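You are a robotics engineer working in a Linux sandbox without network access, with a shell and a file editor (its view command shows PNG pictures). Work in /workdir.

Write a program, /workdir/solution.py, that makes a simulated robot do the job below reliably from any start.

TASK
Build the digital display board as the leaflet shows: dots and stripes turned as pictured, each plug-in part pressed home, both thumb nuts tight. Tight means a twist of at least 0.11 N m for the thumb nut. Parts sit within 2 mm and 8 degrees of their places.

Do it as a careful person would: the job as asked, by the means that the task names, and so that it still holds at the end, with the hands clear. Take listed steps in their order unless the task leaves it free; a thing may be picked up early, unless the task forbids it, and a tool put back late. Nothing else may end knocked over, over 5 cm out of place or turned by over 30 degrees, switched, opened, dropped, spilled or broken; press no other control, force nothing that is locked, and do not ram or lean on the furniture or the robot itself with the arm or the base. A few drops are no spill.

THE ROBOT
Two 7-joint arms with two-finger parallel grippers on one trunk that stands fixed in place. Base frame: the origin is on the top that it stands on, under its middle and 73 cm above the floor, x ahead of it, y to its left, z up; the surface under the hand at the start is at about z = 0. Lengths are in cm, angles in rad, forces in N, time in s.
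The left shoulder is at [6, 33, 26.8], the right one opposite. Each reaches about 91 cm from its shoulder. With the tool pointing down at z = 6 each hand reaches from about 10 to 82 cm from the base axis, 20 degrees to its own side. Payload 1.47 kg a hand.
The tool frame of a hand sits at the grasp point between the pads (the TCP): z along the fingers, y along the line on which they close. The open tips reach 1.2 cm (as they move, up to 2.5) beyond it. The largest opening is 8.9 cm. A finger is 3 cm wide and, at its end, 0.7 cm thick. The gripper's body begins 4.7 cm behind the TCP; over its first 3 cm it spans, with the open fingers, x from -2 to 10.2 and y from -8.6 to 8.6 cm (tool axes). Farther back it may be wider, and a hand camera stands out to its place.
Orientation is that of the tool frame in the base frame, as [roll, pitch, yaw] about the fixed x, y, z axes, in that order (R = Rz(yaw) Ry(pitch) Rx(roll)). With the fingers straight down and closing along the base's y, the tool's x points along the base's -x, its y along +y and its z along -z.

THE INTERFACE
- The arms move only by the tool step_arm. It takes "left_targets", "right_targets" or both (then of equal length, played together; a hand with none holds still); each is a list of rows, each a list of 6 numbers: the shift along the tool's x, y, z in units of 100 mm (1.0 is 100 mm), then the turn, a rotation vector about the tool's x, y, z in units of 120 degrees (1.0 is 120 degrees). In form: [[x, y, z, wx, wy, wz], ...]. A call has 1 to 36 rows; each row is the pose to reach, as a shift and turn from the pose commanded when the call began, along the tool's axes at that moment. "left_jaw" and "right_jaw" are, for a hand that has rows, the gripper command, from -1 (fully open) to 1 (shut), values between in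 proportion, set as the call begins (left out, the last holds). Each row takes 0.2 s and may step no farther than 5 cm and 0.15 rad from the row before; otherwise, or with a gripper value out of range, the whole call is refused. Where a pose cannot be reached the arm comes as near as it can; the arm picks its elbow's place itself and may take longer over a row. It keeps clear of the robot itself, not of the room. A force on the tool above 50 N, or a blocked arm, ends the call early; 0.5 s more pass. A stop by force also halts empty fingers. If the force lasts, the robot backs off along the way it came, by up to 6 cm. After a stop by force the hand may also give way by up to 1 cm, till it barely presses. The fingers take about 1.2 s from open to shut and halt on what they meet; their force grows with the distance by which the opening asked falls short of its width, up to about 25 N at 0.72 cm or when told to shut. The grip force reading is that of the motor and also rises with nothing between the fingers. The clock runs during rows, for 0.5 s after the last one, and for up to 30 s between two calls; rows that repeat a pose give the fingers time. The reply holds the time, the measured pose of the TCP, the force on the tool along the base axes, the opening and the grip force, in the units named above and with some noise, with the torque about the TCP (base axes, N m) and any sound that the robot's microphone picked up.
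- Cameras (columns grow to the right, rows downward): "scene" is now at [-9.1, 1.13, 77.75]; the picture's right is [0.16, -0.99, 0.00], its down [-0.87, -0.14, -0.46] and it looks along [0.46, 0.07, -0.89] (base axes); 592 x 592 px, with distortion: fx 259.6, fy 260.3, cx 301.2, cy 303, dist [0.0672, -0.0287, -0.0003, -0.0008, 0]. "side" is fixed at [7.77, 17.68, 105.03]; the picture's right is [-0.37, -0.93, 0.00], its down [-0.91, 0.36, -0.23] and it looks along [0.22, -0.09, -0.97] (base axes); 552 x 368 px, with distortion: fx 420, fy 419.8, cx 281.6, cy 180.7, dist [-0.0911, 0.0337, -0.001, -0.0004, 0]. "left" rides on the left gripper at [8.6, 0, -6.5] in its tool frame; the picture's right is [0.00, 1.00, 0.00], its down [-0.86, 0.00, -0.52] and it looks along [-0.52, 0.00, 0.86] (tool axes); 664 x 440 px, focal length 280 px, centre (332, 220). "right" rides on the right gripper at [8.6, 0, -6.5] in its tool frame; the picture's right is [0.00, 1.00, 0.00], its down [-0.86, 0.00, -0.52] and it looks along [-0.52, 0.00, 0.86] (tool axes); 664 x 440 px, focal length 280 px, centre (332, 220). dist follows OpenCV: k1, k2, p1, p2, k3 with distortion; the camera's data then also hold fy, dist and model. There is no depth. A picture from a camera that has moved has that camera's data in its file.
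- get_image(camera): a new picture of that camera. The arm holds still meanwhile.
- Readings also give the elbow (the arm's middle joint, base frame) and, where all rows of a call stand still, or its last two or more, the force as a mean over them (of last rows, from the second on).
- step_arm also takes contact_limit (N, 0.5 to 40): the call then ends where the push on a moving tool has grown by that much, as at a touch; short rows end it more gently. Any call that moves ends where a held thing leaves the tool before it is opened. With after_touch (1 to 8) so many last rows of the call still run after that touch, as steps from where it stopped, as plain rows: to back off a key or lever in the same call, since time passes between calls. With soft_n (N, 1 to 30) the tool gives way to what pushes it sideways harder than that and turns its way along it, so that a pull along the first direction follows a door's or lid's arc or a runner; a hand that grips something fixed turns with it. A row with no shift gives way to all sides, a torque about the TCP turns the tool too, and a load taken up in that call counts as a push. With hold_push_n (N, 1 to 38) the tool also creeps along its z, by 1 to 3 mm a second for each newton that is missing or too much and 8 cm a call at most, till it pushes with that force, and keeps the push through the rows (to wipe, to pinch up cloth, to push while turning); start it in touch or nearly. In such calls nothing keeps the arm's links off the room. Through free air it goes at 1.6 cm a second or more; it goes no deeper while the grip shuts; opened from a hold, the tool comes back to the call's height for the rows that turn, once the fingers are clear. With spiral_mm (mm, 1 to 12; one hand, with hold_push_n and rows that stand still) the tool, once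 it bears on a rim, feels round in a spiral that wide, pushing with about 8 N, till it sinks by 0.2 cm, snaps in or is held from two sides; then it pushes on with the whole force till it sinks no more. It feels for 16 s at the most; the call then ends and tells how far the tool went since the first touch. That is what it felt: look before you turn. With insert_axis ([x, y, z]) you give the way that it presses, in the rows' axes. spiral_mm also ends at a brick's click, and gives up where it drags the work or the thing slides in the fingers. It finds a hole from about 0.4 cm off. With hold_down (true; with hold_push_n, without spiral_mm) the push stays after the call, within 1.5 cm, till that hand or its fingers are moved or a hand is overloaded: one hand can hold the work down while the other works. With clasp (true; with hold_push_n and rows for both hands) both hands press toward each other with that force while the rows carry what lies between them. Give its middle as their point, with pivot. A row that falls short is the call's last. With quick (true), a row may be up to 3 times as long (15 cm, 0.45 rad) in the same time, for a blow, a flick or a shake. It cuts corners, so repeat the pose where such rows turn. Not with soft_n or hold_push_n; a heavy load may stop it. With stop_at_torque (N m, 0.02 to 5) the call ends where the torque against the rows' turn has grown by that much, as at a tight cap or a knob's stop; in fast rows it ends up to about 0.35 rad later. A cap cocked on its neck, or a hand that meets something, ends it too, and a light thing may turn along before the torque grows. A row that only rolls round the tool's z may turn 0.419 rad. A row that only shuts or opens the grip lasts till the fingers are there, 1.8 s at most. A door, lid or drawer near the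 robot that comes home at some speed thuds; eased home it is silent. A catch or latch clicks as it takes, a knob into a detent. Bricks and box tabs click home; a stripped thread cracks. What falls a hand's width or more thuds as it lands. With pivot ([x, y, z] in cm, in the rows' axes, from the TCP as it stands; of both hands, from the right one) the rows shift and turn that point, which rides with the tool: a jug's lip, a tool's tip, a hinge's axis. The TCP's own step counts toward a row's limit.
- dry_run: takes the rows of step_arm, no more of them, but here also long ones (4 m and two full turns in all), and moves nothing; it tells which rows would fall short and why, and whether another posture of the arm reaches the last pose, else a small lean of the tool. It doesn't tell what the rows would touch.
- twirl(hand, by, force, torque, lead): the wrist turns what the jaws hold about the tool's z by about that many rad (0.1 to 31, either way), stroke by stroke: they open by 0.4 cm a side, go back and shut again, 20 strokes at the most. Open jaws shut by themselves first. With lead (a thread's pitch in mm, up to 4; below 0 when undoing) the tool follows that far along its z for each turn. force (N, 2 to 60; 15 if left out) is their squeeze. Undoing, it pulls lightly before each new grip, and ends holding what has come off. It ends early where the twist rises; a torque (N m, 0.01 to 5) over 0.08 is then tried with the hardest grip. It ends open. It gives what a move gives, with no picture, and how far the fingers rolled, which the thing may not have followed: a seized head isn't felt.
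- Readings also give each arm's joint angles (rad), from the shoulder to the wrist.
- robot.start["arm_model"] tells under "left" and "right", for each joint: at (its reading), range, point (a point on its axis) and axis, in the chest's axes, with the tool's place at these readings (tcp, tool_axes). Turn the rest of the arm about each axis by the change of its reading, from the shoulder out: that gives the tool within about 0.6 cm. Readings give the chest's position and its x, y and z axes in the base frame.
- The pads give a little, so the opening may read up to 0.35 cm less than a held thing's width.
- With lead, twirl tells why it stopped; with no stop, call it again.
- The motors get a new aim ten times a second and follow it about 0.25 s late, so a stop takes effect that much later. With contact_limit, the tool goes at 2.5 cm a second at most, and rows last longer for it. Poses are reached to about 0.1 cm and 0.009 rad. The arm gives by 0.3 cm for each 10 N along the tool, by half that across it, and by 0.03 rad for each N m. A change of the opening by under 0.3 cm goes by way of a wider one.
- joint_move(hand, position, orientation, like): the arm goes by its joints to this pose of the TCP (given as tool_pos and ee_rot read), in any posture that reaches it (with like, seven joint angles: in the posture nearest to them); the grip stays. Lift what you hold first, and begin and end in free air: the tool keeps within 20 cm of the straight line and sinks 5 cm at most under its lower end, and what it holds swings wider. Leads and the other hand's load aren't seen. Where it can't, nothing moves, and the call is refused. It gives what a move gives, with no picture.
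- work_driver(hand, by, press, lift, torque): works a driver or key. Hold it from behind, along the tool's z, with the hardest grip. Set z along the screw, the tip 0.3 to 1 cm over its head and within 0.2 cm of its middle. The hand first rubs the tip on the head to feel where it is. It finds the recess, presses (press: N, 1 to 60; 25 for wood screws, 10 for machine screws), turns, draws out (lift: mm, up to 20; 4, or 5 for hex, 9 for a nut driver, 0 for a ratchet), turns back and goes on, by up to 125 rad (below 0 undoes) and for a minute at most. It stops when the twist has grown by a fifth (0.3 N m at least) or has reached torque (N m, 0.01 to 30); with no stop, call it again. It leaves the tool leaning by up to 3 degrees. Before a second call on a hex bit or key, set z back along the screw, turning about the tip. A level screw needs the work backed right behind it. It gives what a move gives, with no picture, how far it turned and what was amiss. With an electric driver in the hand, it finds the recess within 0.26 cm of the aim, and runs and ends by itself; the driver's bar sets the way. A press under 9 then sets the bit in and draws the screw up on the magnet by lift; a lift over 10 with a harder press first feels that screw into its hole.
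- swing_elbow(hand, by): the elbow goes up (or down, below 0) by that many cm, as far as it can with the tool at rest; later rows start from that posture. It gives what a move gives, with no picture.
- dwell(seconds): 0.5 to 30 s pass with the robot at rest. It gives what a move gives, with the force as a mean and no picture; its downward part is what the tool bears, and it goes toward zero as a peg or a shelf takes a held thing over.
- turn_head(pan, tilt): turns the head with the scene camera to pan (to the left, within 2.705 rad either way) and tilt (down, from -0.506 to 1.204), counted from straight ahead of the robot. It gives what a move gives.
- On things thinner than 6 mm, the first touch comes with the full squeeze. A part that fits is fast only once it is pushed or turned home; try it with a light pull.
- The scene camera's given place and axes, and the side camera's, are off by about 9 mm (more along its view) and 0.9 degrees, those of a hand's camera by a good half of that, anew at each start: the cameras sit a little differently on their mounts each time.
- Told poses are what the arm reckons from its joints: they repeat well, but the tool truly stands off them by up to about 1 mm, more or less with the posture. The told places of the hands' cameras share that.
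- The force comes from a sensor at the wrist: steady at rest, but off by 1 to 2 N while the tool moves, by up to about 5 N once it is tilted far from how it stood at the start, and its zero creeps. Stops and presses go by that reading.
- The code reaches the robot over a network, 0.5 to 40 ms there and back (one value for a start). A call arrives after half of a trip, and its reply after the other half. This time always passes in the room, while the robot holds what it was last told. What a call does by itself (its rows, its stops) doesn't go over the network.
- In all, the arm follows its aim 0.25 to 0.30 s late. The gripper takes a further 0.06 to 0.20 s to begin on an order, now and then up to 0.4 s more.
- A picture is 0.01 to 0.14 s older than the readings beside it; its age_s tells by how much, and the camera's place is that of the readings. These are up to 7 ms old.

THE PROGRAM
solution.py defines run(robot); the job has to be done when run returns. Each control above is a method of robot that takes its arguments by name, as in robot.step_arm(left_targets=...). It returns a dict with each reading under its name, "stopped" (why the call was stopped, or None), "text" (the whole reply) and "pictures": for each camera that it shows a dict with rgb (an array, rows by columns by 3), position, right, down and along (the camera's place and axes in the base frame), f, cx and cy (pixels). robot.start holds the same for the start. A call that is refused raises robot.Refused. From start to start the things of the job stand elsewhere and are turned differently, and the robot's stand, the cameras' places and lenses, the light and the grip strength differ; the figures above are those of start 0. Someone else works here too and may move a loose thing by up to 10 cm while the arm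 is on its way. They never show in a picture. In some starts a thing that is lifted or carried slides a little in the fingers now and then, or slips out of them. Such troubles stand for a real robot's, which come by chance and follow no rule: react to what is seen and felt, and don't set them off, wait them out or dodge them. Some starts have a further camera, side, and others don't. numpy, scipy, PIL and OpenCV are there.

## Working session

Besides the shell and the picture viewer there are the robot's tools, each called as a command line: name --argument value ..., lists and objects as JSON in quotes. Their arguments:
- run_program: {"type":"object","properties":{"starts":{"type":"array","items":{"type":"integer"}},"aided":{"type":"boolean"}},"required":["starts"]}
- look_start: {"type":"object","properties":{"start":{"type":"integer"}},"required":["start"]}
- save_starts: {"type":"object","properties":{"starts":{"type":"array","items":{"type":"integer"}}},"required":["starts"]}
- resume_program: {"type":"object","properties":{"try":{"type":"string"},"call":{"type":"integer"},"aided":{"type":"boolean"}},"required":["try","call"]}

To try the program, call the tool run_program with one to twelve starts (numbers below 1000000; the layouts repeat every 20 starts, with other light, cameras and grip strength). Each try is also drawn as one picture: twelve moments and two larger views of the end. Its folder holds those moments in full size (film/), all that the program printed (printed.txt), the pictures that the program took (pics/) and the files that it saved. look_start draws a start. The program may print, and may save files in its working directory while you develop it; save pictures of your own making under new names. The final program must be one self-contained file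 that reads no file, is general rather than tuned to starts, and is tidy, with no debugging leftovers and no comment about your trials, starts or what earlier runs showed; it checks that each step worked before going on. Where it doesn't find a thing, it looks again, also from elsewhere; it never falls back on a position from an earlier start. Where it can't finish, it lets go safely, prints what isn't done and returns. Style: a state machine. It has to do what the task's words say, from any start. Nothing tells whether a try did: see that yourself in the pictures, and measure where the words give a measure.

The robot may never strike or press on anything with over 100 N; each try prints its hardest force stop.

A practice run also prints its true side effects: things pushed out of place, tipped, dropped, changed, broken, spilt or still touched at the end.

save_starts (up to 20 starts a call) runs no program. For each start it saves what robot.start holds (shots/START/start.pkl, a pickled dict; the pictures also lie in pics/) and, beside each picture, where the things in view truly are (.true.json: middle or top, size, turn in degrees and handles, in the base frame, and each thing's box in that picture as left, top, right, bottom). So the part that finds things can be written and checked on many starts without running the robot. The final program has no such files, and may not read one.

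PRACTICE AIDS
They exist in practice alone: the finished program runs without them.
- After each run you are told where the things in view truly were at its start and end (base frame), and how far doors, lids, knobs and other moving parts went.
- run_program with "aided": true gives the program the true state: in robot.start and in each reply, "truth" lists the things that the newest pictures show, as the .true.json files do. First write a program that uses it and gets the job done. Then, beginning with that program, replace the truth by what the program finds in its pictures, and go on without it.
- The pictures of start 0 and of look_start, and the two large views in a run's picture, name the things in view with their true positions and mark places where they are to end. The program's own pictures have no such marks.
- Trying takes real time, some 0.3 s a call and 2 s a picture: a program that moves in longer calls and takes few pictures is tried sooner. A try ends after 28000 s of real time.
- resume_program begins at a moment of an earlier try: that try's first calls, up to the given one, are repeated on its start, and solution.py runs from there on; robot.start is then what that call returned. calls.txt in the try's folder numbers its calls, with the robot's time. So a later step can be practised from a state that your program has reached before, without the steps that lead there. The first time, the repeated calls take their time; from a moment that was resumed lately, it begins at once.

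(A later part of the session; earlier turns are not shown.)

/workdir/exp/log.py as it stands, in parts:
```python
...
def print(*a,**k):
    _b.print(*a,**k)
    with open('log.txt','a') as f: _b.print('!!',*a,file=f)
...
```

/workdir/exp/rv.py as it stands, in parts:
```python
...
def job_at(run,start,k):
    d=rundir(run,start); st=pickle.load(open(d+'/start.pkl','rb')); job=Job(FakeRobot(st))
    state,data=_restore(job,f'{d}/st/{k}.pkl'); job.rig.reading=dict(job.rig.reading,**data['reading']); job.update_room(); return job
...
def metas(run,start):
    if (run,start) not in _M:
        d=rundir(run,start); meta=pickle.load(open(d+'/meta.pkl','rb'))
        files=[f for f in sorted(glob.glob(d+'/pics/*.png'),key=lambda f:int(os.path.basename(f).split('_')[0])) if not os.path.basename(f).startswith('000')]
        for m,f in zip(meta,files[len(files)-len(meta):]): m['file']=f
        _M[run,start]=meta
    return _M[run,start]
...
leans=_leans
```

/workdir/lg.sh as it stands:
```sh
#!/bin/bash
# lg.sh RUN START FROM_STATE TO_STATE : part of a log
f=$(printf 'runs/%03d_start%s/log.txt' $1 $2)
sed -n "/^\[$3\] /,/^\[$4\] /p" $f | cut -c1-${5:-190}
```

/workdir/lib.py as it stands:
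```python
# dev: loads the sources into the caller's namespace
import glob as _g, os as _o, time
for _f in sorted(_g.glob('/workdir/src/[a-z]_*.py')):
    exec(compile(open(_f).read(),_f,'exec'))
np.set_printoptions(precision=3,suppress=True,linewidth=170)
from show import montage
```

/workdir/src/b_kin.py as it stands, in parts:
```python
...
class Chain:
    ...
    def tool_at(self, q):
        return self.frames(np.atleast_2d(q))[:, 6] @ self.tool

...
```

```bash
cd /workdir; cat > /tmp/a.py <<'E'
import sys; sys.path.insert(0,'/workdir/exp')
from rv import *
job=job_at(47,507,197); a=job.rig.arms['left']
print(leans(a.pose), leans(a.chain.tool_at(a.joints)[0]), a.chain.tool_at(a.joints)[0][:3,3])
print(job.rig.reading['text'])
for q in ([ 0.316,-0.66,-0.166,2.948,-0.347,1.049,-2.236],[ 0.53,-0.61,0.01,2.91,-0.14,1.06,-0.74],[ 0.85,-0.54,0.28,2.85,0.17,1.08,1.5 ]): print(leans(a.chain.tool_at(np.array(q))[0]))
job=job_at(47,507,196); m=job.move; print(leans(m.goal@m.hold),(m.goal@m.hold)[:3,3])
E
./py /tmp/a.py; grep -n -B3 -A3 leant runs/042_start418/log.txt | cut -c1-220 | head -20; sed -n 1296,1345p runs/047_start507/log.txt | cut -c1-150 | grep -E "^\[|jo|!!"
```

```text
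-70/-0/1 -70/-0/1 [24.409 23.749 11.261]
t: 1858.2
left_tool_pos: [24.4, 23.75, 11.24]
left_ee_rot: [3.119, 0.003, -1.216]
left_ft_force: [-0.7, -0.6, 0.0]
left_ft_torque: [0.1, -0.1, 0.0]
left_opening: 1.28
left_gripper_force: 27.7
left_joint angles: [0.524, -0.864, -0.091, 3.058, -0.066, 0.965, -0.712]
left_elbow: [-10.1, 42.89, 49.81]
right_tool_pos: [25.97, -41.92, 26.04]
right_ee_rot: [3.138, 0.002, -0.527]
right_ft_force: [0.2, -0.6, 0.2]
right_ft_torque: [0.08, 0.02, 0.01]
right_opening: 8.88
right_gripper_force: 0.1
right_joint angles: [-0.089, -0.976, -0.227, 2.662, -0.192, 1.449, 0.333]
right_elbow: [-15.4, -32.3, 47.49]
the left forearm leant on something, up to 25 N
chest position: [-0.01, 0.01, 26.79]
chest axes: [[1.0, 0.0, 0.0], [0.0, 1.0, 0.0], [0.0, 0.0, 1.0]]
stops so far: 1
stopped (left hand): the arm was blocked (forearm on something outside); the commanded pose is now the measured one
-151/0/15
-78/-14/4
30/0/-15
30/-0/-15 [14.818 14.006  2.862]
495-   #361 665 jo l0 dq=0.01 p=[19.86,7.82,14.72] F=[0.5,0.2,-0.6] w=1.28  
496-   #362 667 jo l0 dq=0.01 p=[16.18,16.88,11.0] F=[0.7,-0.6,-0.1] w=1.28  
497-   #363 668 st l4  p=[16.18,16.86,7.77] F=[0.6,-0.5,0.0] w=1.28  
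498:   #364 670 st l10 lim=6 p=[16.42,17.05,7.79] F=[0.6,-0.6,0.0] w=1.28 row 1: the arm was blocked (forearm on something outside) the left forearm leant on something, up to 103 N | stops so far: 1
499-!! blue capacitor: the left arm did not get through: stopped in row 1 (left hand): the arm was blocked (forearm on something outside); the commanded pose is now the measured one
500-[85] call 364 RECOVER blue capacitor 
501-   #365 672 dw l0 sec=1.5 p=[16.42,17.04,7.78] F=[0.6,-0.6,-0.2] w=1.28  stops so far: 1
[199] call 998 CHOOSE blue capacitor 
[200] call 998 INSPECT blue capacitor 
[201] call 1002 PLAN blue capacitor 
[202] call 1002 PICK blue capacitor left cost 13.0 w 1.3 gap 0.45 180/1/-0 > -0/0/-15 seats=False at [32.1  4.   0.7]
[203] call 1008 LIFT blue capacitor 
[204] call 1009 SET_DOWN blue capacitor 
[205] call 1015 CHOOSE blue capacitor 
[206] call 1015 INSPECT blue capacitor 
   #1017 1919 jo l0 dq=0.01 p=[13.31,13.54,10.98] F=[-0.2,-0.8,-0.1] w=2.16  stops so far: 1 
   #1021 1924 jo l0 dq=0.02 p=[16.99,18.25,11.03] F=[-0.2,-0.8,-0.4] w=8.88  stops so far: 1 
[207] call 1023 PLAN blue capacitor 
[208] call 1023 PICK blue capacitor left cost 8.7 w 1.3 gap 0.45 -0/67/-0 > -76/-22/0 seats=True at [16.1 14.3  0.6]
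   #1025 1930 jo l0 dq=0.01 p=[16.83,20.25,10.06] F=[-0.3,-0.5,-0.1] w=8.88  stops so far: 1 
   #1026 1932 jo l0 dq=0.02 p=[11.97,14.25,10.52] F=[-0.3,-0.6,0.2] w=8.88  stops so far: 1 
```

```bash
cd /workdir; cat > /tmp/a.py <<'E'
import glob,re,collections
C=collections.Counter(); rows=[]
for f in sorted(glob.glob('/workdir/runs/04[0-7]_*/log.txt')):
    L=open(f).read().split('\n'); 
    for i,l in enumerate(L):
        m=re.match(r'\[(\d+)\] call \d+ SEAT (.*\S)',l)
        if not m: continue
        ev=[]
        for j in range(i+1,min(i+120,len(L))):
            x=L[j]
            if re.match(r'\[\d+\] call \d+ (CHOOSE|ALIGN|TIGHTEN|RECOVER)',x): break
            if re.match(r'  \. (push|spiral|press)',x) or x.startswith('!!'): ev.append(x.strip(' .'))
        kind=re.sub(r'\d|left |right ','',m[2]).strip()
        if not ev or kind in('spacer','pane','nut','cell'): continue
        snap=any('True' in e for e in ev)
        C[kind,snap,any('spiral' in e for e in ev)]+=1
        if not snap and any(e.startswith('push') for e in ev): rows.append((f.split('/')[-2],m[1],kind,ev))
for k in sorted(C): print(k,C[k])
for r in rows[:60]: print(r)
E
./py /tmp/a.py | cut -c1-230; grep -c REFUSED runs/04[4-6]_*/log.txt | awk -F: '{s+=$2; n++} END {print s, n}'
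```

```text
('blue capacitor', False, False) 1
('blue capacitor', True, False) 16
('blue capacitor', True, True) 8
('brown capacitor', False, False) 1
('brown capacitor', True, False) 21
('brown capacitor', True, True) 3
('buzzer', False, False) 5
('buzzer', False, True) 1
('buzzer', True, False) 19
('buzzer', True, True) 4
('colon', False, False) 1
('colon', True, False) 16
('colon', True, True) 8
('digit', False, False) 13
('digit', True, False) 40
('digit', True, True) 56
('fuse', False, False) 3
('fuse', True, False) 19
('fuse', True, True) 4
('long chip', False, False) 3
('long chip', True, False) 9
('long chip', True, True) 15
('red cap', False, False) 3
('red cap', True, False) 21
('relay', False, False) 3
('relay', True, False) 12
('relay', True, True) 11
('short chip', False, False) 2
('short chip', True, False) 14
('short chip', True, True) 9
('yellow cap', False, False) 4
('yellow cap', True, False) 22
('042_start412', '121', 'buzzer', ['push 0.41 False', 'spiral 1.32 [-0.48 -0.62] False', '!! buzzer: the part does not go in'])
('047_start518', '149', 'fuse', ['push 0.09 False', 'push on 0.09 False', 'press 0.27', '!! fuse: the part does not go home'])
0 11
```

```bash
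cd /workdir; ./lg.sh 47 518 147 149 200; ./lg.sh 47 518 158 160 200; sed -n 1036,1120p runs/047_start518/log.txt | grep -E "^\[|^!!|  \. " | cut -c1-150 | head -50
```

```text
[147] call 614 PICK fuse right cost 5.1 w 0.6 gap 0.45 -89/43/0 > -90/45/0 seats=True at [ 29.8 -35.4   1.9]
   #615 1110 st r14 jaw=0.66 p=[29.69,-33.25,7.78] F=[1.3,1.2,-1.4] w=1.56   
   #616 1111 st r4 lim=6 p=[29.69,-33.24,6.69] F=[1.2,1.4,-1.3] w=1.56   
   #617 1112 st r3  p=[29.69,-33.24,6.7] F=[1.2,1.3,-1.4] w=1.56   
   #618 pic 128 right e=[-0.05  0.09 -0.01] [ 4 -1 -6]
  . track [-0.01  0.01  0.  ] m 6.0 s 0.76
   #619 1115 st r10 lim=4 p=[29.76,-33.37,4.49] F=[1.3,1.3,-1.2] w=1.56   
   #620 1116 st r2 jaw=1.0 p=[29.76,-33.37,4.49] F=[1.2,1.3,-1.3] w=0.55   
[148] call 620 LIFT fuse 
   #621 1118 st r7  p=[29.79,-33.33,6.96] F=[1.3,1.4,-1.3] w=0.55   
[149] call 621 SEAT fuse 
[158] call 650 PICK fuse right cost 5.5 w 0.6 gap 0.45 -92/38/0 > -90/38/0 seats=True at [28.6 -9.3  2.8]
   #651 1168 st r2  p=[34.71,-12.21,11.03] F=[0.6,1.0,-0.7] w=8.87   
   #652 1174 jo r0 dq=0.06 p=[28.66,-7.23,10.84] F=[1.4,1.4,-1.3] w=8.87   
   #653 1176 st r3 jaw=0.66 p=[28.69,-7.27,7.78] F=[1.3,1.6,-1.1] w=1.48   
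   #654 1177 st r2 lim=6 p=[28.7,-7.27,7.6] F=[1.2,1.6,-1.2] w=1.48   
   #655 1178 st r3  p=[28.7,-7.26,7.61] F=[1.2,1.5,-1.2] w=1.48   
   #656 pic 135 right e=[-0.01 -0.02  0.02] [-4 -3  2]
  . track [0.07 0.02 0.  ] m 3.1 s 0.69
   #657 1181 st r10 lim=4 p=[28.7,-7.22,5.36] F=[1.2,1.5,-1.1] w=1.48   
   #658 1183 st r2 jaw=1.0 p=[28.7,-7.23,5.36] F=[1.2,1.2,-0.9] w=0.55   
[159] call 658 LIFT fuse 
   #659 1184 st r6  p=[28.71,-7.23,5.85] F=[1.0,1.0,-2.2] w=0.55   
  . load 1.0
   #660 1187 st r11 lim=4 p=[28.72,-7.21,5.62] F=[0.9,1.3,-0.7] w=0.55 row 9: touch  
   #661 1188 st r2 jaw=0.78 p=[28.72,-7.21,5.61] F=[1.1,1.5,-1.2] w=1.01   
   #662 1190 st r5  p=[28.75,-7.25,8.12] F=[1.3,1.6,-1.2] w=1.01   
!! fuse: the part is stuck fast
[160] call 662 RECOVER fuse 
[190] call 739 PICK fuse right cost 5.3 w 0.6 gap 0.45 -91/27/-0 > -90/38/0 seats=True at [28.7 -9.4  2.7]
  . track [ 0.04 -0.    0.  ] m 2.9 s 0.77
[191] call 744 LIFT fuse 
  . load 1.0
!! fuse: the part is stuck fast
[192] call 748 RECOVER fuse 
[193] call 750 CHOOSE fuse 
[194] call 750 INSPECT fuse 
  . review fuse -> fuse [28.65 -7.84  3.01] up -0.18 yaw -6 m 3.8 s 0.67 l 1 moved [-0.04 -0.01 -0.02]
[195] call 754 PLAN fuse 
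[196] call 754 PICK fuse right cost 5.3 w 0.6 gap 0.45 -90/27/-0 > -90/38/0 seats=True at [28.6 -9.4  2.7]
  . track [0.04 0.   0.  ] m 2.9 s 0.79
[197] call 759 LIFT fuse 
  . load 0.9
!! fuse: the part is stuck fast
[198] call 763 RECOVER fuse 
[199] call 765 CHOOSE fuse 
[200] call 765 INSPECT fuse 
  . review fuse -> fuse [28.66 -7.88  3.06] up -0.16 yaw -5 m 3.5 s 0.60 l 1 moved [ 0.01 -0.04  0.05]
[201] call 769 PLAN fuse 
[202] call 769 PICK fuse right cost 4.8 w 0.6 gap 0.45 -91/28/-0 > -90/38/0 seats=True at [28.6 -9.5  2.8]
  . track [ 0.03 -0.    0.  ] m 3.0 s 0.78
[203] call 775 LIFT fuse 
  . load 1.0
!! fuse: the part is stuck fast
[204] call 779 RECOVER fuse 
[205] call 781 CHOOSE fuse 
[206] call 781 INSPECT fuse 
  . review fuse -> fuse [28.64 -7.88  3.06] up -0.16 yaw -0 m 3.7 s 0.66 l 1 moved [-0.02 -0.01 -0.  ]
[207] call 785 PLAN fuse 
[208] call 785 PICK fuse right cost 5.0 w 0.6 gap 0.45 -90/28/-0 > 90/37/-0 seats=True at [28.6 -9.5  2.8]
  . track [0.04 0.   0.  ] m 2.8 s 0.75
[209] call 791 LIFT fuse 
```

```bash
cd /workdir; grep -h -A16 -E "\] call [0-9]+ PICK fuse" runs/04[3-7]_*/log.txt | grep -E "PICK fuse|track" | cut -c1-120 | paste - - | awk '{print $6,$13,$14,$15,$(NF-8),$(NF-7),$(NF-6),$(NF-5),$(NF-4),$(NF-2),$NF}' | head -40
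```

```text
left -90/38/0 > 90/37/-0 track [-0.01 -0.01 0. ] 5.1 0.79
right 75/38/-15 > -90/38/0 track [0.02 0.02 0. ] 5.7 0.85
right -58/37/15 > -90/38/0 track [-0. 0.02 0. ] 5.8 0.85
left -90/37/0 > 90/37/-0 track [-0.03 0.03 0. ] 4.8 0.78
right 91/38/0 > -90/38/0 track [-0.02 -0.06 0. ] 5.8 0.79
left -82/38/15 > 90/37/-0 track [-0. 0.01 0. ] 5.3 0.87
left -73/54/15 > -90/52/0 track [0. 0.01 0. ] 5.7 0.75
right -115/37/0 > -90/38/0 [ 0.04 -0.01 0. ] 5.3 0.86
right 83/44/0 > -90/45/0 track [-0.01 -0.01 0. ] 5.8 0.79
right -86/37/0 > -90/38/0 track [-0.01 -0.01 0. ] 5.5 0.78
right 91/38/-0 > -90/38/0 [ 0.02 -0.04 0. ] 5.6 0.86
right -106/37/-0 > -90/38/0 track [-0.01 0. 0. ] 5.0 0.79
right -89/43/0 > -90/45/0 track [-0.01 0.01 0. ] 6.0 0.76
right -92/38/0 > -90/38/0 track [0.07 0.02 0. ] 3.1 0.69
right -92/38/0 > -90/38/0 [ 0.01 -0.06 0. ] 3.2 0.69
right -91/28/-0 > -90/38/0 track [0.06 0.02 0. ] 3.1 0.80
right -90/27/0 > -90/38/0 [ 0.06 -0.02 0. ] 3.0 0.72
right -91/27/-0 > -90/38/0 [ 0.04 -0. 0. ] 2.9 0.77
right -90/27/-0 > -90/38/0 track [0.04 0. 0. ] 2.9 0.79
right -91/28/-0 > -90/38/0 [ 0.03 -0. 0. ] 3.0 0.78
right -90/28/-0 > 90/37/-0 track [0.04 0. 0. ] 2.8 0.75
right -92/28/0 > 90/37/-0 track [0.05 0.04 0. ] 3.0 0.73
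right -92/27/-0 > -90/38/0 track [-0.02 0. 0. ] 2.9 0.69
right -91/28/0 > -90/38/0 track [0.08 0.03 0. ] 2.8 0.68
right -89/38/0 > -89/38/0 track [0.06 0.11 0. ] 3.3 0.70
```

```bash
cd /workdir; for s in 500 505 506 507 509 512 513 514; do echo == $s; grep -n "no way to take" runs/047_start$s/log.txt | awk -F: '{print $2}' | sort | uniq -c; grep -B1 "no way to take" runs/047_start$s/log.txt | grep "^\[" | awk '{k=$5" "$6; if(!(k in s)){s[k]=1; print}}'; done; cat exp/see.py
```

```text
== 500
     14 !! brown capacitor
     12 !! pane
[137] call 556 PLAN brown capacitor 
[331] call 1238 PLAN pane 
== 505
     13 !! fuse
     15 !! red cap
[163] call 677 PLAN fuse 
[243] call 847 PLAN red cap 
== 506
      8 !! pane
[318] call 1190 PLAN pane 
== 507
      1 !! brown capacitor
      4 !! pane
[146] call 731 PLAN brown capacitor 
[310] call 1471 PLAN pane 
== 509
     16 !! right nut
[201] call 812 PLAN right nut 
== 512
     13 !! pane
[313] call 1208 PLAN pane 
== 513
== 514
     14 !! buzzer
[159] call 702 PLAN buzzer 
from rv import *
import sys,argparse
a=argparse.ArgumentParser(); a.add_argument('p',nargs='+'); a.add_argument('-k',type=int,default=3); a.add_argument('-w',type=int,default=100); a.add_argument('-c',type=int,default=2); a.add_argument('-n',action='store_true'); a.add_argument('-g',type=float,default=.7); a.add_argument('-a')
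a=a.parse_args(); ims=[]
for p in a.p:
    run,start,i=map(int,p.split(':')); job,v=view_at(run,start,i)
    items=[t for t in job.table.things() if t[0] is not LEAFLET]+([(v.held[0].shape,v.tool@v.held[1])] if v.held else [])
    c=np.array([float(x) for x in a.a.split(',')]) if a.a else apply(v.tool@v.held[1],v.held[0].middle) if v.held else job.part.middle if job.part else apply(v.tool,[0,0,4])
    im=overlay(v,[] if a.n else items,a.k,c,a.w,a.g); cv2.putText(im,p,(4,16),0,.5,(0,255,255),1); ims.append(im)
montage(ims,'v/m.png',a.c,1,False)
```

```bash
cd /workdir; cat > /tmp/a.py <<'E'
import sys; sys.path.insert(0,'/workdir/exp')
from rv import *
out=[]
for s,k in ((500,137),(505,163),(505,243),(509,201),(514,159),(507,146),(500,331),(506,318),(507,310)):
    i=max(j for j,m in enumerate(metas(47,s)) if m['state']<k); out.append(f'47:{s}:{i}')
print(' '.join(out))
E
P=$(./py /tmp/a.py); echo $P; set -- $P; ./py exp/see.py $1 $2 $3 $4 $5 $6 -w 80 -k 3 -c 3 -n
```

```text
47:500:107 47:505:135 47:505:179 47:509:163 47:514:132 47:507:117 47:500:244 47:506:230 47:507:238
```

View /workdir/v/m.png

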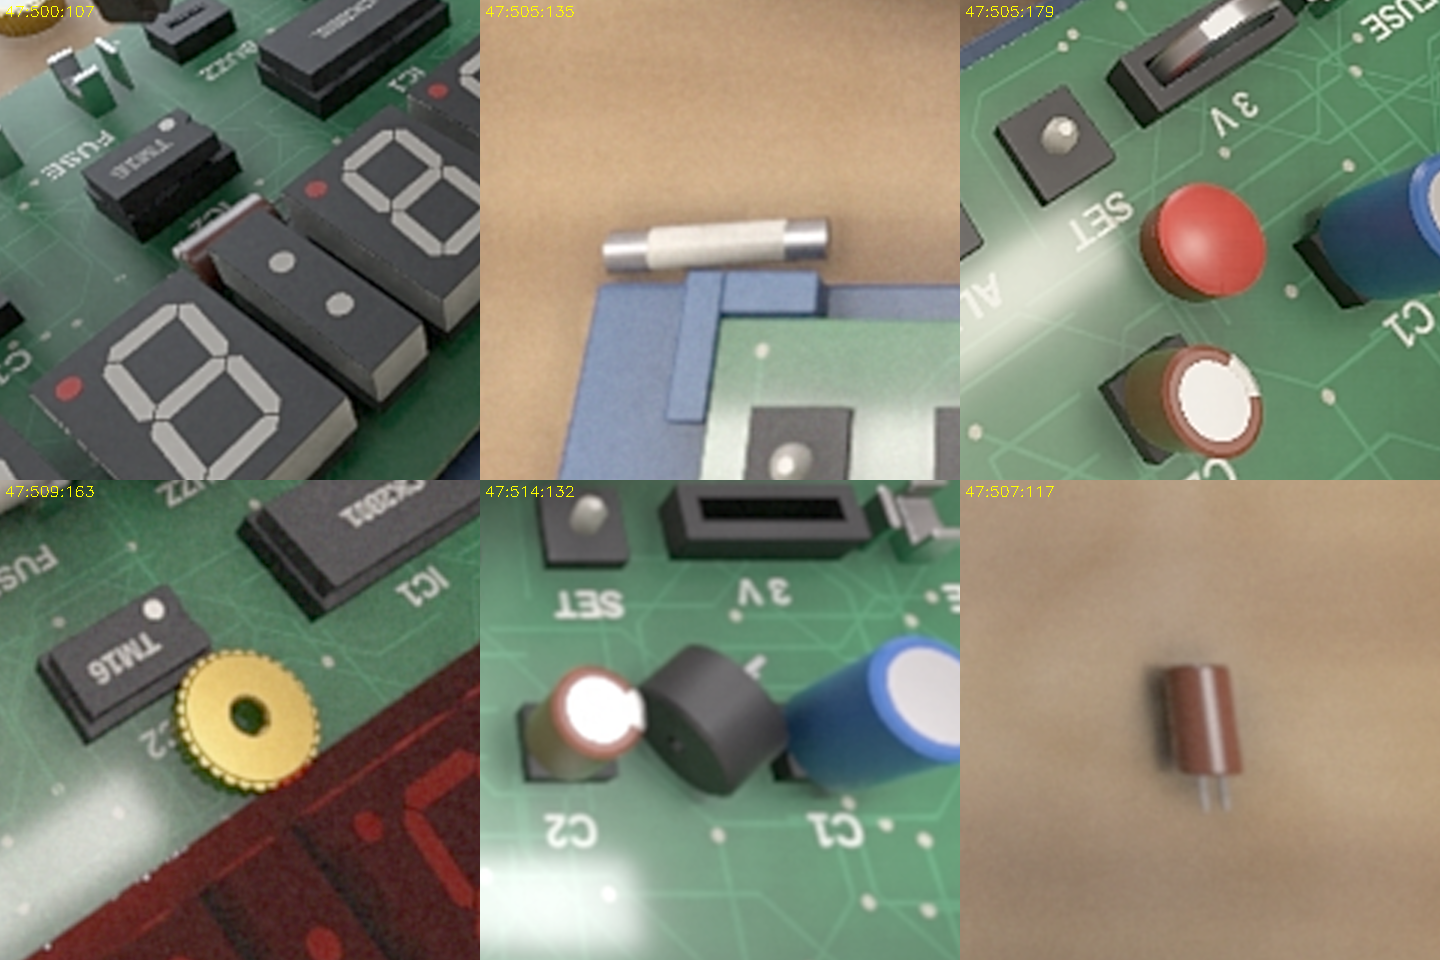

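```bash
cd /workdir; ./py exp/see.py 47:500:244 47:506:230 47:507:238 -w 220 -k 1 -c 3; for s in "500 331" "506 318" "507 310"; do set -- $s; ./lg.sh 47 $1 $(($2-6)) $2 | grep -E "^\[|^!!|  \. " | cut -c1-150; done; grep -h -i -E "slipped" runs/04[0-5]_*/printed.txt | sort | uniq -c
```

```text
[325] call 1219 SEARCH pane 
[326] call 1223 CHOOSE pane 
[327] call 1223 INSPECT pane 
  . review pane -> pane [34.17 -2.15  2.91] up 0.83 yaw 88 m 2.7 s 0.88 l 1 moved [ 0.   -0.07 -0.04]
[328] call 1227 PLAN pane 
[329] call 1227 DRAG pane 
[330] call 1234 INSPECT pane 
  . review pane -> pane [34.06 -3.71  1.88] up 0.91 yaw 84 m 2.6 s 0.34 l 1 moved [-0.11  0.69 -1.03]
[331] call 1238 PLAN pane 
[312] call 1178 CHOOSE pane 
[313] call 1178 SEARCH pane 
[314] call 1182 CHOOSE pane 
[315] call 1182 SEARCH pane 
[316] call 1186 CHOOSE pane 
[317] call 1186 INSPECT pane 
  . review pane -> pane [34.45 -5.64  2.8 ] up 0.88 yaw 88 m 1.3 s 0.66 l 1 moved [ 0.11 -0.33  0.23]
[318] call 1190 PLAN pane 
[304] call 1447 SEARCH pane 
[305] call 1451 CHOOSE pane 
[306] call 1451 INSPECT pane 
  . review pane -> pane [ 24.97 -10.67   3.67] up 0.98 yaw 78 m 3.4 s 0.74 l 1 moved [-0.02  0.    0.19]
  . review pane -> pane [ 26.23 -12.41  -2.17] up 0.89 yaw 77 m 0.0 s 0.00 l 1 moved [ 3.15 -0.56 -2.3 ]
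[307] call 1455 PLAN pane 
[308] call 1455 DRAG pane 
[309] call 1462 INSPECT pane 
  . review pane -> pane [ 23.66 -12.73   3.81] up 0.92 yaw 98 m 3.4 s 0.44 l 1 moved [-3.49 -1.48  0.13]
[310] call 1471 PLAN pane 
      1 left nut: the part slipped out of the fingers
      1 red cap: the part slipped out of the fingers
      1 relay: the part slipped out of the fingers
      2 right nut: the part slipped out of the fingers
```

View /workdir/v/m.png

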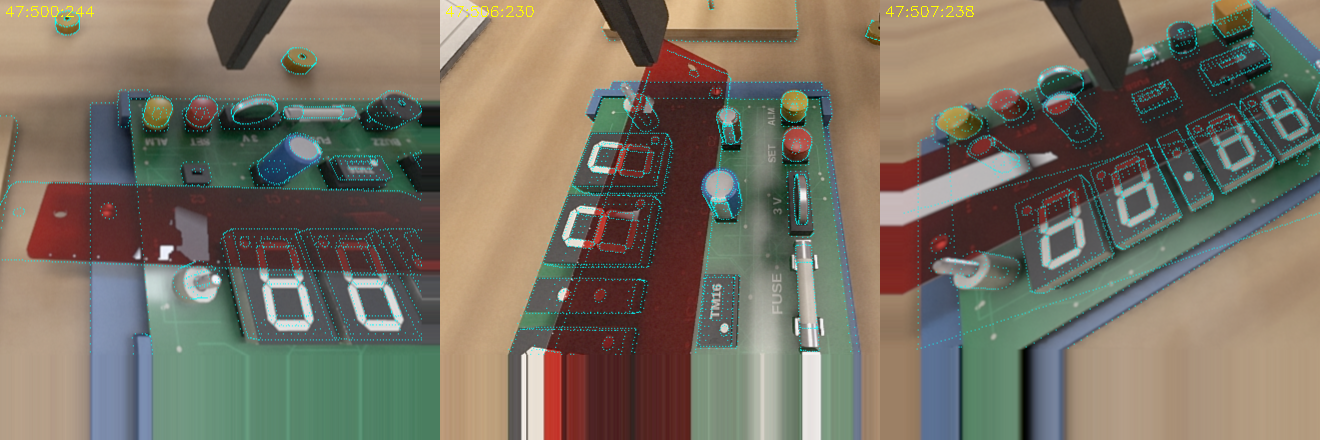

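```bash
cd /workdir; awk '/INSPECT relay/{f=1} f' runs/047_start513/log.txt | grep -E "^\[.*(PICK|DRAG)|^!!|  \. (review|track|load)" | cut -c1-150 | head -44; echo; awk '/INSPECT short chip/{f=1} f' runs/047_start512/log.txt | grep -E "^\[.*(PICK|DRAG)|^!!|  \. (review|track|load)" | cut -c1-150 | head -16
```

```text
  . review relay -> relay [36.88  0.1   1.27] up 1.00 yaw 79 m 3.8 s 0.84 l 0 moved [ 0.   -0.01  0.  ]
[129] call 565 PICK relay left cost 0.5 w 1.9 gap 0.45 -11/0/0 > -0/0/0 seats=True at [36.9  0.1  0. ]
  . track [-0.01 -0.02  0.  ] m 0.9 s 0.73
!! relay: the part slipped out of the fingers
  . review relay -> relay [30.3   0.63  0.75] up -0.00 yaw -8 m 4.2 s 0.70 l 0 moved [ 0.03 -0.    0.  ]
[140] call 596 PICK relay left cost 4.3 w 1.9 gap 0.45 -98/60/0 > -180/-30/0 seats=True at [30.1 -0.6  0.8]
  . track [0.03 0.01 0.  ] m -2.9 s 0.77
  . review relay -> relay [30.34  0.64  0.75] up -0.00 yaw -8 m 4.3 s 0.72 l 0 moved [0.03 0.01 0.  ]
[143] call 608 PICK relay left cost 4.3 w 1.9 gap 0.45 -98/60/0 > -180/-30/0 seats=True at [30.2 -0.6  0.8]
  . track [-0.01  0.01  0.  ] m -2.6 s 0.71
  . review relay -> relay [30.34  0.62  0.75] up -0.00 yaw -8 m 4.3 s 0.80 l 0 moved [-0.   -0.02  0.  ]
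[146] call 620 PICK relay left cost 4.3 w 1.9 gap 0.45 -98/60/0 > -180/-30/0 seats=True at [30.2 -0.6  0.8]
  . track [-0.01  0.03  0.  ] m -2.7 s 0.81
  . review relay -> relay [30.33  0.62  0.75] up 0.00 yaw 172 m 4.3 s 0.71 l 0 moved [-0. -0.  0.]
[149] call 628 PICK relay left cost 4.3 w 1.9 gap 0.45 -98/60/-0 > -180/-30/0 seats=True at [30.2 -0.6  0.7]
  . track [-0.02  0.03  0.  ] m -2.9 s 0.72
  . review relay -> relay [30.31  0.63  0.75] up -0.00 yaw -8 m 4.3 s 0.76 l 0 moved [-0.02  0.01  0.  ]
[152] call 636 PICK relay left cost 4.3 w 1.9 gap 0.45 -98/60/0 > -180/-30/0 seats=True at [30.1 -0.6  0.8]
  . track [ 0.02 -0.02  0.  ] m -2.9 s 0.76
  . review relay -> relay [30.29  0.64  0.75] up -0.00 yaw -8 m 4.3 s 0.80 l 0 moved [-0.02  0.01  0.  ]
[155] call 648 PICK relay left cost 4.3 w 1.9 gap 0.45 -98/60/0 > -180/-30/0 seats=True at [30.1 -0.6  0.8]
  . track [ 0.04 -0.02  0.  ] m -2.8 s 0.81
  . review relay -> relay [30.33  0.63  0.75] up -0.00 yaw -8 m 4.3 s 0.76 l 0 moved [ 0.04 -0.01  0.  ]
[158] call 656 PICK relay left cost 4.3 w 1.9 gap 0.45 -98/60/0 > -180/-30/0 seats=True at [30.1 -0.6  0.8]
  . track [0.01 0.03 0.  ] m -2.9 s 0.82
  . review relay -> relay [30.32  0.63  0.75] up 0.00 yaw 171 m 4.3 s 0.73 l 0 moved [-0.01 -0.01  0.  ]
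[161] call 664 PICK relay left cost 4.3 w 1.9 gap 0.45 -99/60/-0 > -180/-30/0 seats=True at [30.1 -0.6  0.7]
  . track [0.02 0.02 0.  ] m -2.9 s 0.71
  . review relay -> relay [30.34  0.62  0.75] up 0.00 yaw 172 m 4.3 s 0.81 l 0 moved [ 0.02 -0.01  0.  ]
[164] call 672 PICK relay left cost 4.3 w 1.9 gap 0.45 -98/60/-0 > -180/-30/0 seats=True at [30.2 -0.6  0.7]
  . track [0.   0.04 0.  ] m -2.6 s 0.82
  . review relay -> relay [30.31  0.64  0.75] up 0.00 yaw 171 m 4.3 s 0.80 l 0 moved [-0.02  0.02  0.  ]
[167] call 680 PICK relay left cost 4.3 w 1.9 gap 0.45 -99/60/-0 > -180/-30/0 seats=True at [30.1 -0.6  0.7]
  . track [0.01 0.03 0.  ] m -3.0 s 0.77
  . review relay -> relay [30.34  0.61  0.75] up 0.00 yaw 172 m 4.3 s 0.80 l 0 moved [ 0.02 -0.03 -0.  ]
[170] call 692 PICK relay left cost 4.3 w 1.9 gap 0.45 -98/60/-0 > -180/-30/0 seats=True at [30.1 -0.7  0.7]
  . track [0.   0.05 0.  ] m -2.6 s 0.80
  . review relay -> relay [30.33  0.63  0.75] up 0.00 yaw 172 m 4.3 s 0.74 l 0 moved [-0.01  0.02  0.  ]
[173] call 704 PICK relay left cost 4.3 w 1.9 gap 0.45 -98/60/-0 > -180/-30/0 seats=True at [30.1 -0.6  0.7]
  . track [0.02 0.01 0.  ] m -3.0 s 0.78
  . review relay -> relay [30.34  0.63  0.75] up 0.00 yaw 172 m 4.3 s 0.75 l 0 moved [0.01 0.   0.  ]
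[176] call 716 PICK relay left cost 4.3 w 1.9 gap 0.45 -98/60/-0 > -180/-30/0 seats=True at [30.2 -0.6  0.7]
  . track [0. 0. 0.] m -2.7 s 0.78
  . review relay -> relay [30.34  0.62  0.75] up -0.00 yaw -8 m 4.3 s 0.81 l 0 moved [-0.   -0.01  0.  ]

  . review short chip -> short chip [32.79  5.32  0.78] up 1.00 yaw 68 m 5.8 s 0.75 l 0 moved [0.03 0.01 0.  ]
[61] call 270 PICK short chip left cost 2.5 w 2.0 gap 0.45 158/0/0 > 0/0/0 seats=True at [32.8  5.3  0. ]
  . track [-0.01 -0.01  0.  ] m 4.1 s 0.80
!! short chip: the part slipped out of the fingers
  . review short chip -> short chip [22.85 -2.08  2.6 ] up -0.00 yaw 35 m 1.4 s 0.64 l 0 moved [-0.01  0.01  0.  ]
[72] call 306 PICK short chip left cost 13.3 w 1.0 gap 0.45 -174/-23/0 > -150/68/0 seats=False at [23.6 -2.   2.6]
  . track [-0.04  0.    0.  ] m 0.1 s 0.65
  . review short chip -> short chip [22.84 -2.08  2.6 ] up -0.00 yaw -131 m 2.3 s 0.67 l 0 moved [-0.01  0.    0.  ]
[75] call 318 PICK short chip left cost 13.2 w 1.0 gap 0.45 -179/-23/0 > -150/68/0 seats=False at [23.6 -2.1  2.6]
  . track [-0.06  0.01  0.  ] m 0.2 s 0.73
  . review short chip -> short chip [22.86 -2.04  2.6 ] up -0.00 yaw -134 m 2.2 s 0.66 l 0 moved [0.02 0.03 0.  ]
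[78] call 326 PICK short chip left cost 13.2 w 1.0 gap 0.45 178/-23/0 > -150/68/0 seats=False at [23.6 -2.1  2.6]
  . track [-0.03 -0.01  0.  ] m 0.0 s 0.81
  . review short chip -> short chip [22.83 -2.05  2.6 ] up -0.00 yaw -152 m 2.3 s 0.70 l 0 moved [-0.02 -0.01 -0.  ]
[81] call 334 PICK short chip left cost 13.3 w 1.0 gap 0.45 179/-23/0 > -150/68/0 seats=False at [23.6 -2.1  2.6]
  . track [-0.06 -0.    0.  ] m 0.1 s 0.80
```

```bash
cd /workdir; ./lg.sh 47 513 140 141 | grep pic; ./lg.sh 47 512 72 73 | grep pic;  A=$(./lg.sh 47 513 140 141 | grep pic | awk '{print $3}'); B=$(./lg.sh 47 512 72 73 | grep pic | awk '{print $3}'); ./py exp/see.py 47:513:$A 47:512:$B -w 80 -k 3 -c 2 -g 1; grep -h "  \. track" runs/04[0-7]_*/log.txt | awk '{m=$(NF-2); s=$NF; if (m<0.8 || s<0.35) print m, s}' | sort -n | awk '{printf "%s/%s ", $1, $2}'
```

```text
   #604 pic 124 left e=[ 0.02 -0.02  0.  ] [-3  0 -1]
   #314 pic 65 left e=[ 0.02 -0.02  0.02] [-1  2 -1]
-6.6/0.00 -6.4/0.02 -5.6/0.00 -3.0/0.75 -3.0/0.77 -3.0/0.78 -2.9/0.71 -2.9/0.72 -2.9/0.76 -2.9/0.77 -2.9/0.82 -2.8/0.75 -2.8/0.75 -2.8/0.78 -2.8/0.81 -2.7/0.70 -2.7/0.72 -2.7/0.76 -2.7/0.77 -2.7/0.77 -2.7/0.77 -2.7/0.78 -2.7/0.81 -2.6/0.71 -2.6/0.71 -2.6/0.73 -2.6/0.77 -2.6/0.80 -2.6/0.82 -2.5/0.73 -2.5/0.76 -2.5/0.76 -2.5/0.78 -0.7/0.34 -0.2/0.75 -0.2/0.77 -0.1/0.74 -0.0/0.78 0.0/0.49 0.0/0.51 0.0/0.52 0.0/0.52 0.0/0.52 0.0/0.52 0.0/0.52 0.0/0.52 0.0/0.53 0.0/0.54 0.0/0.54 0.0/0.56 0.0/0.56 0.0/0.57 0.0/0.59 0.0/0.77 0.0/0.78 0.0/0.81 0.1/0.61 0.1/0.65 0.1/0.73 0.1/0.75 0.1/0.78 0.1/0.80 0.2/0.70 0.2/0.73 0.2/0.81 0.6/0.60 0.8/0.30 1.3/0.27 
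```

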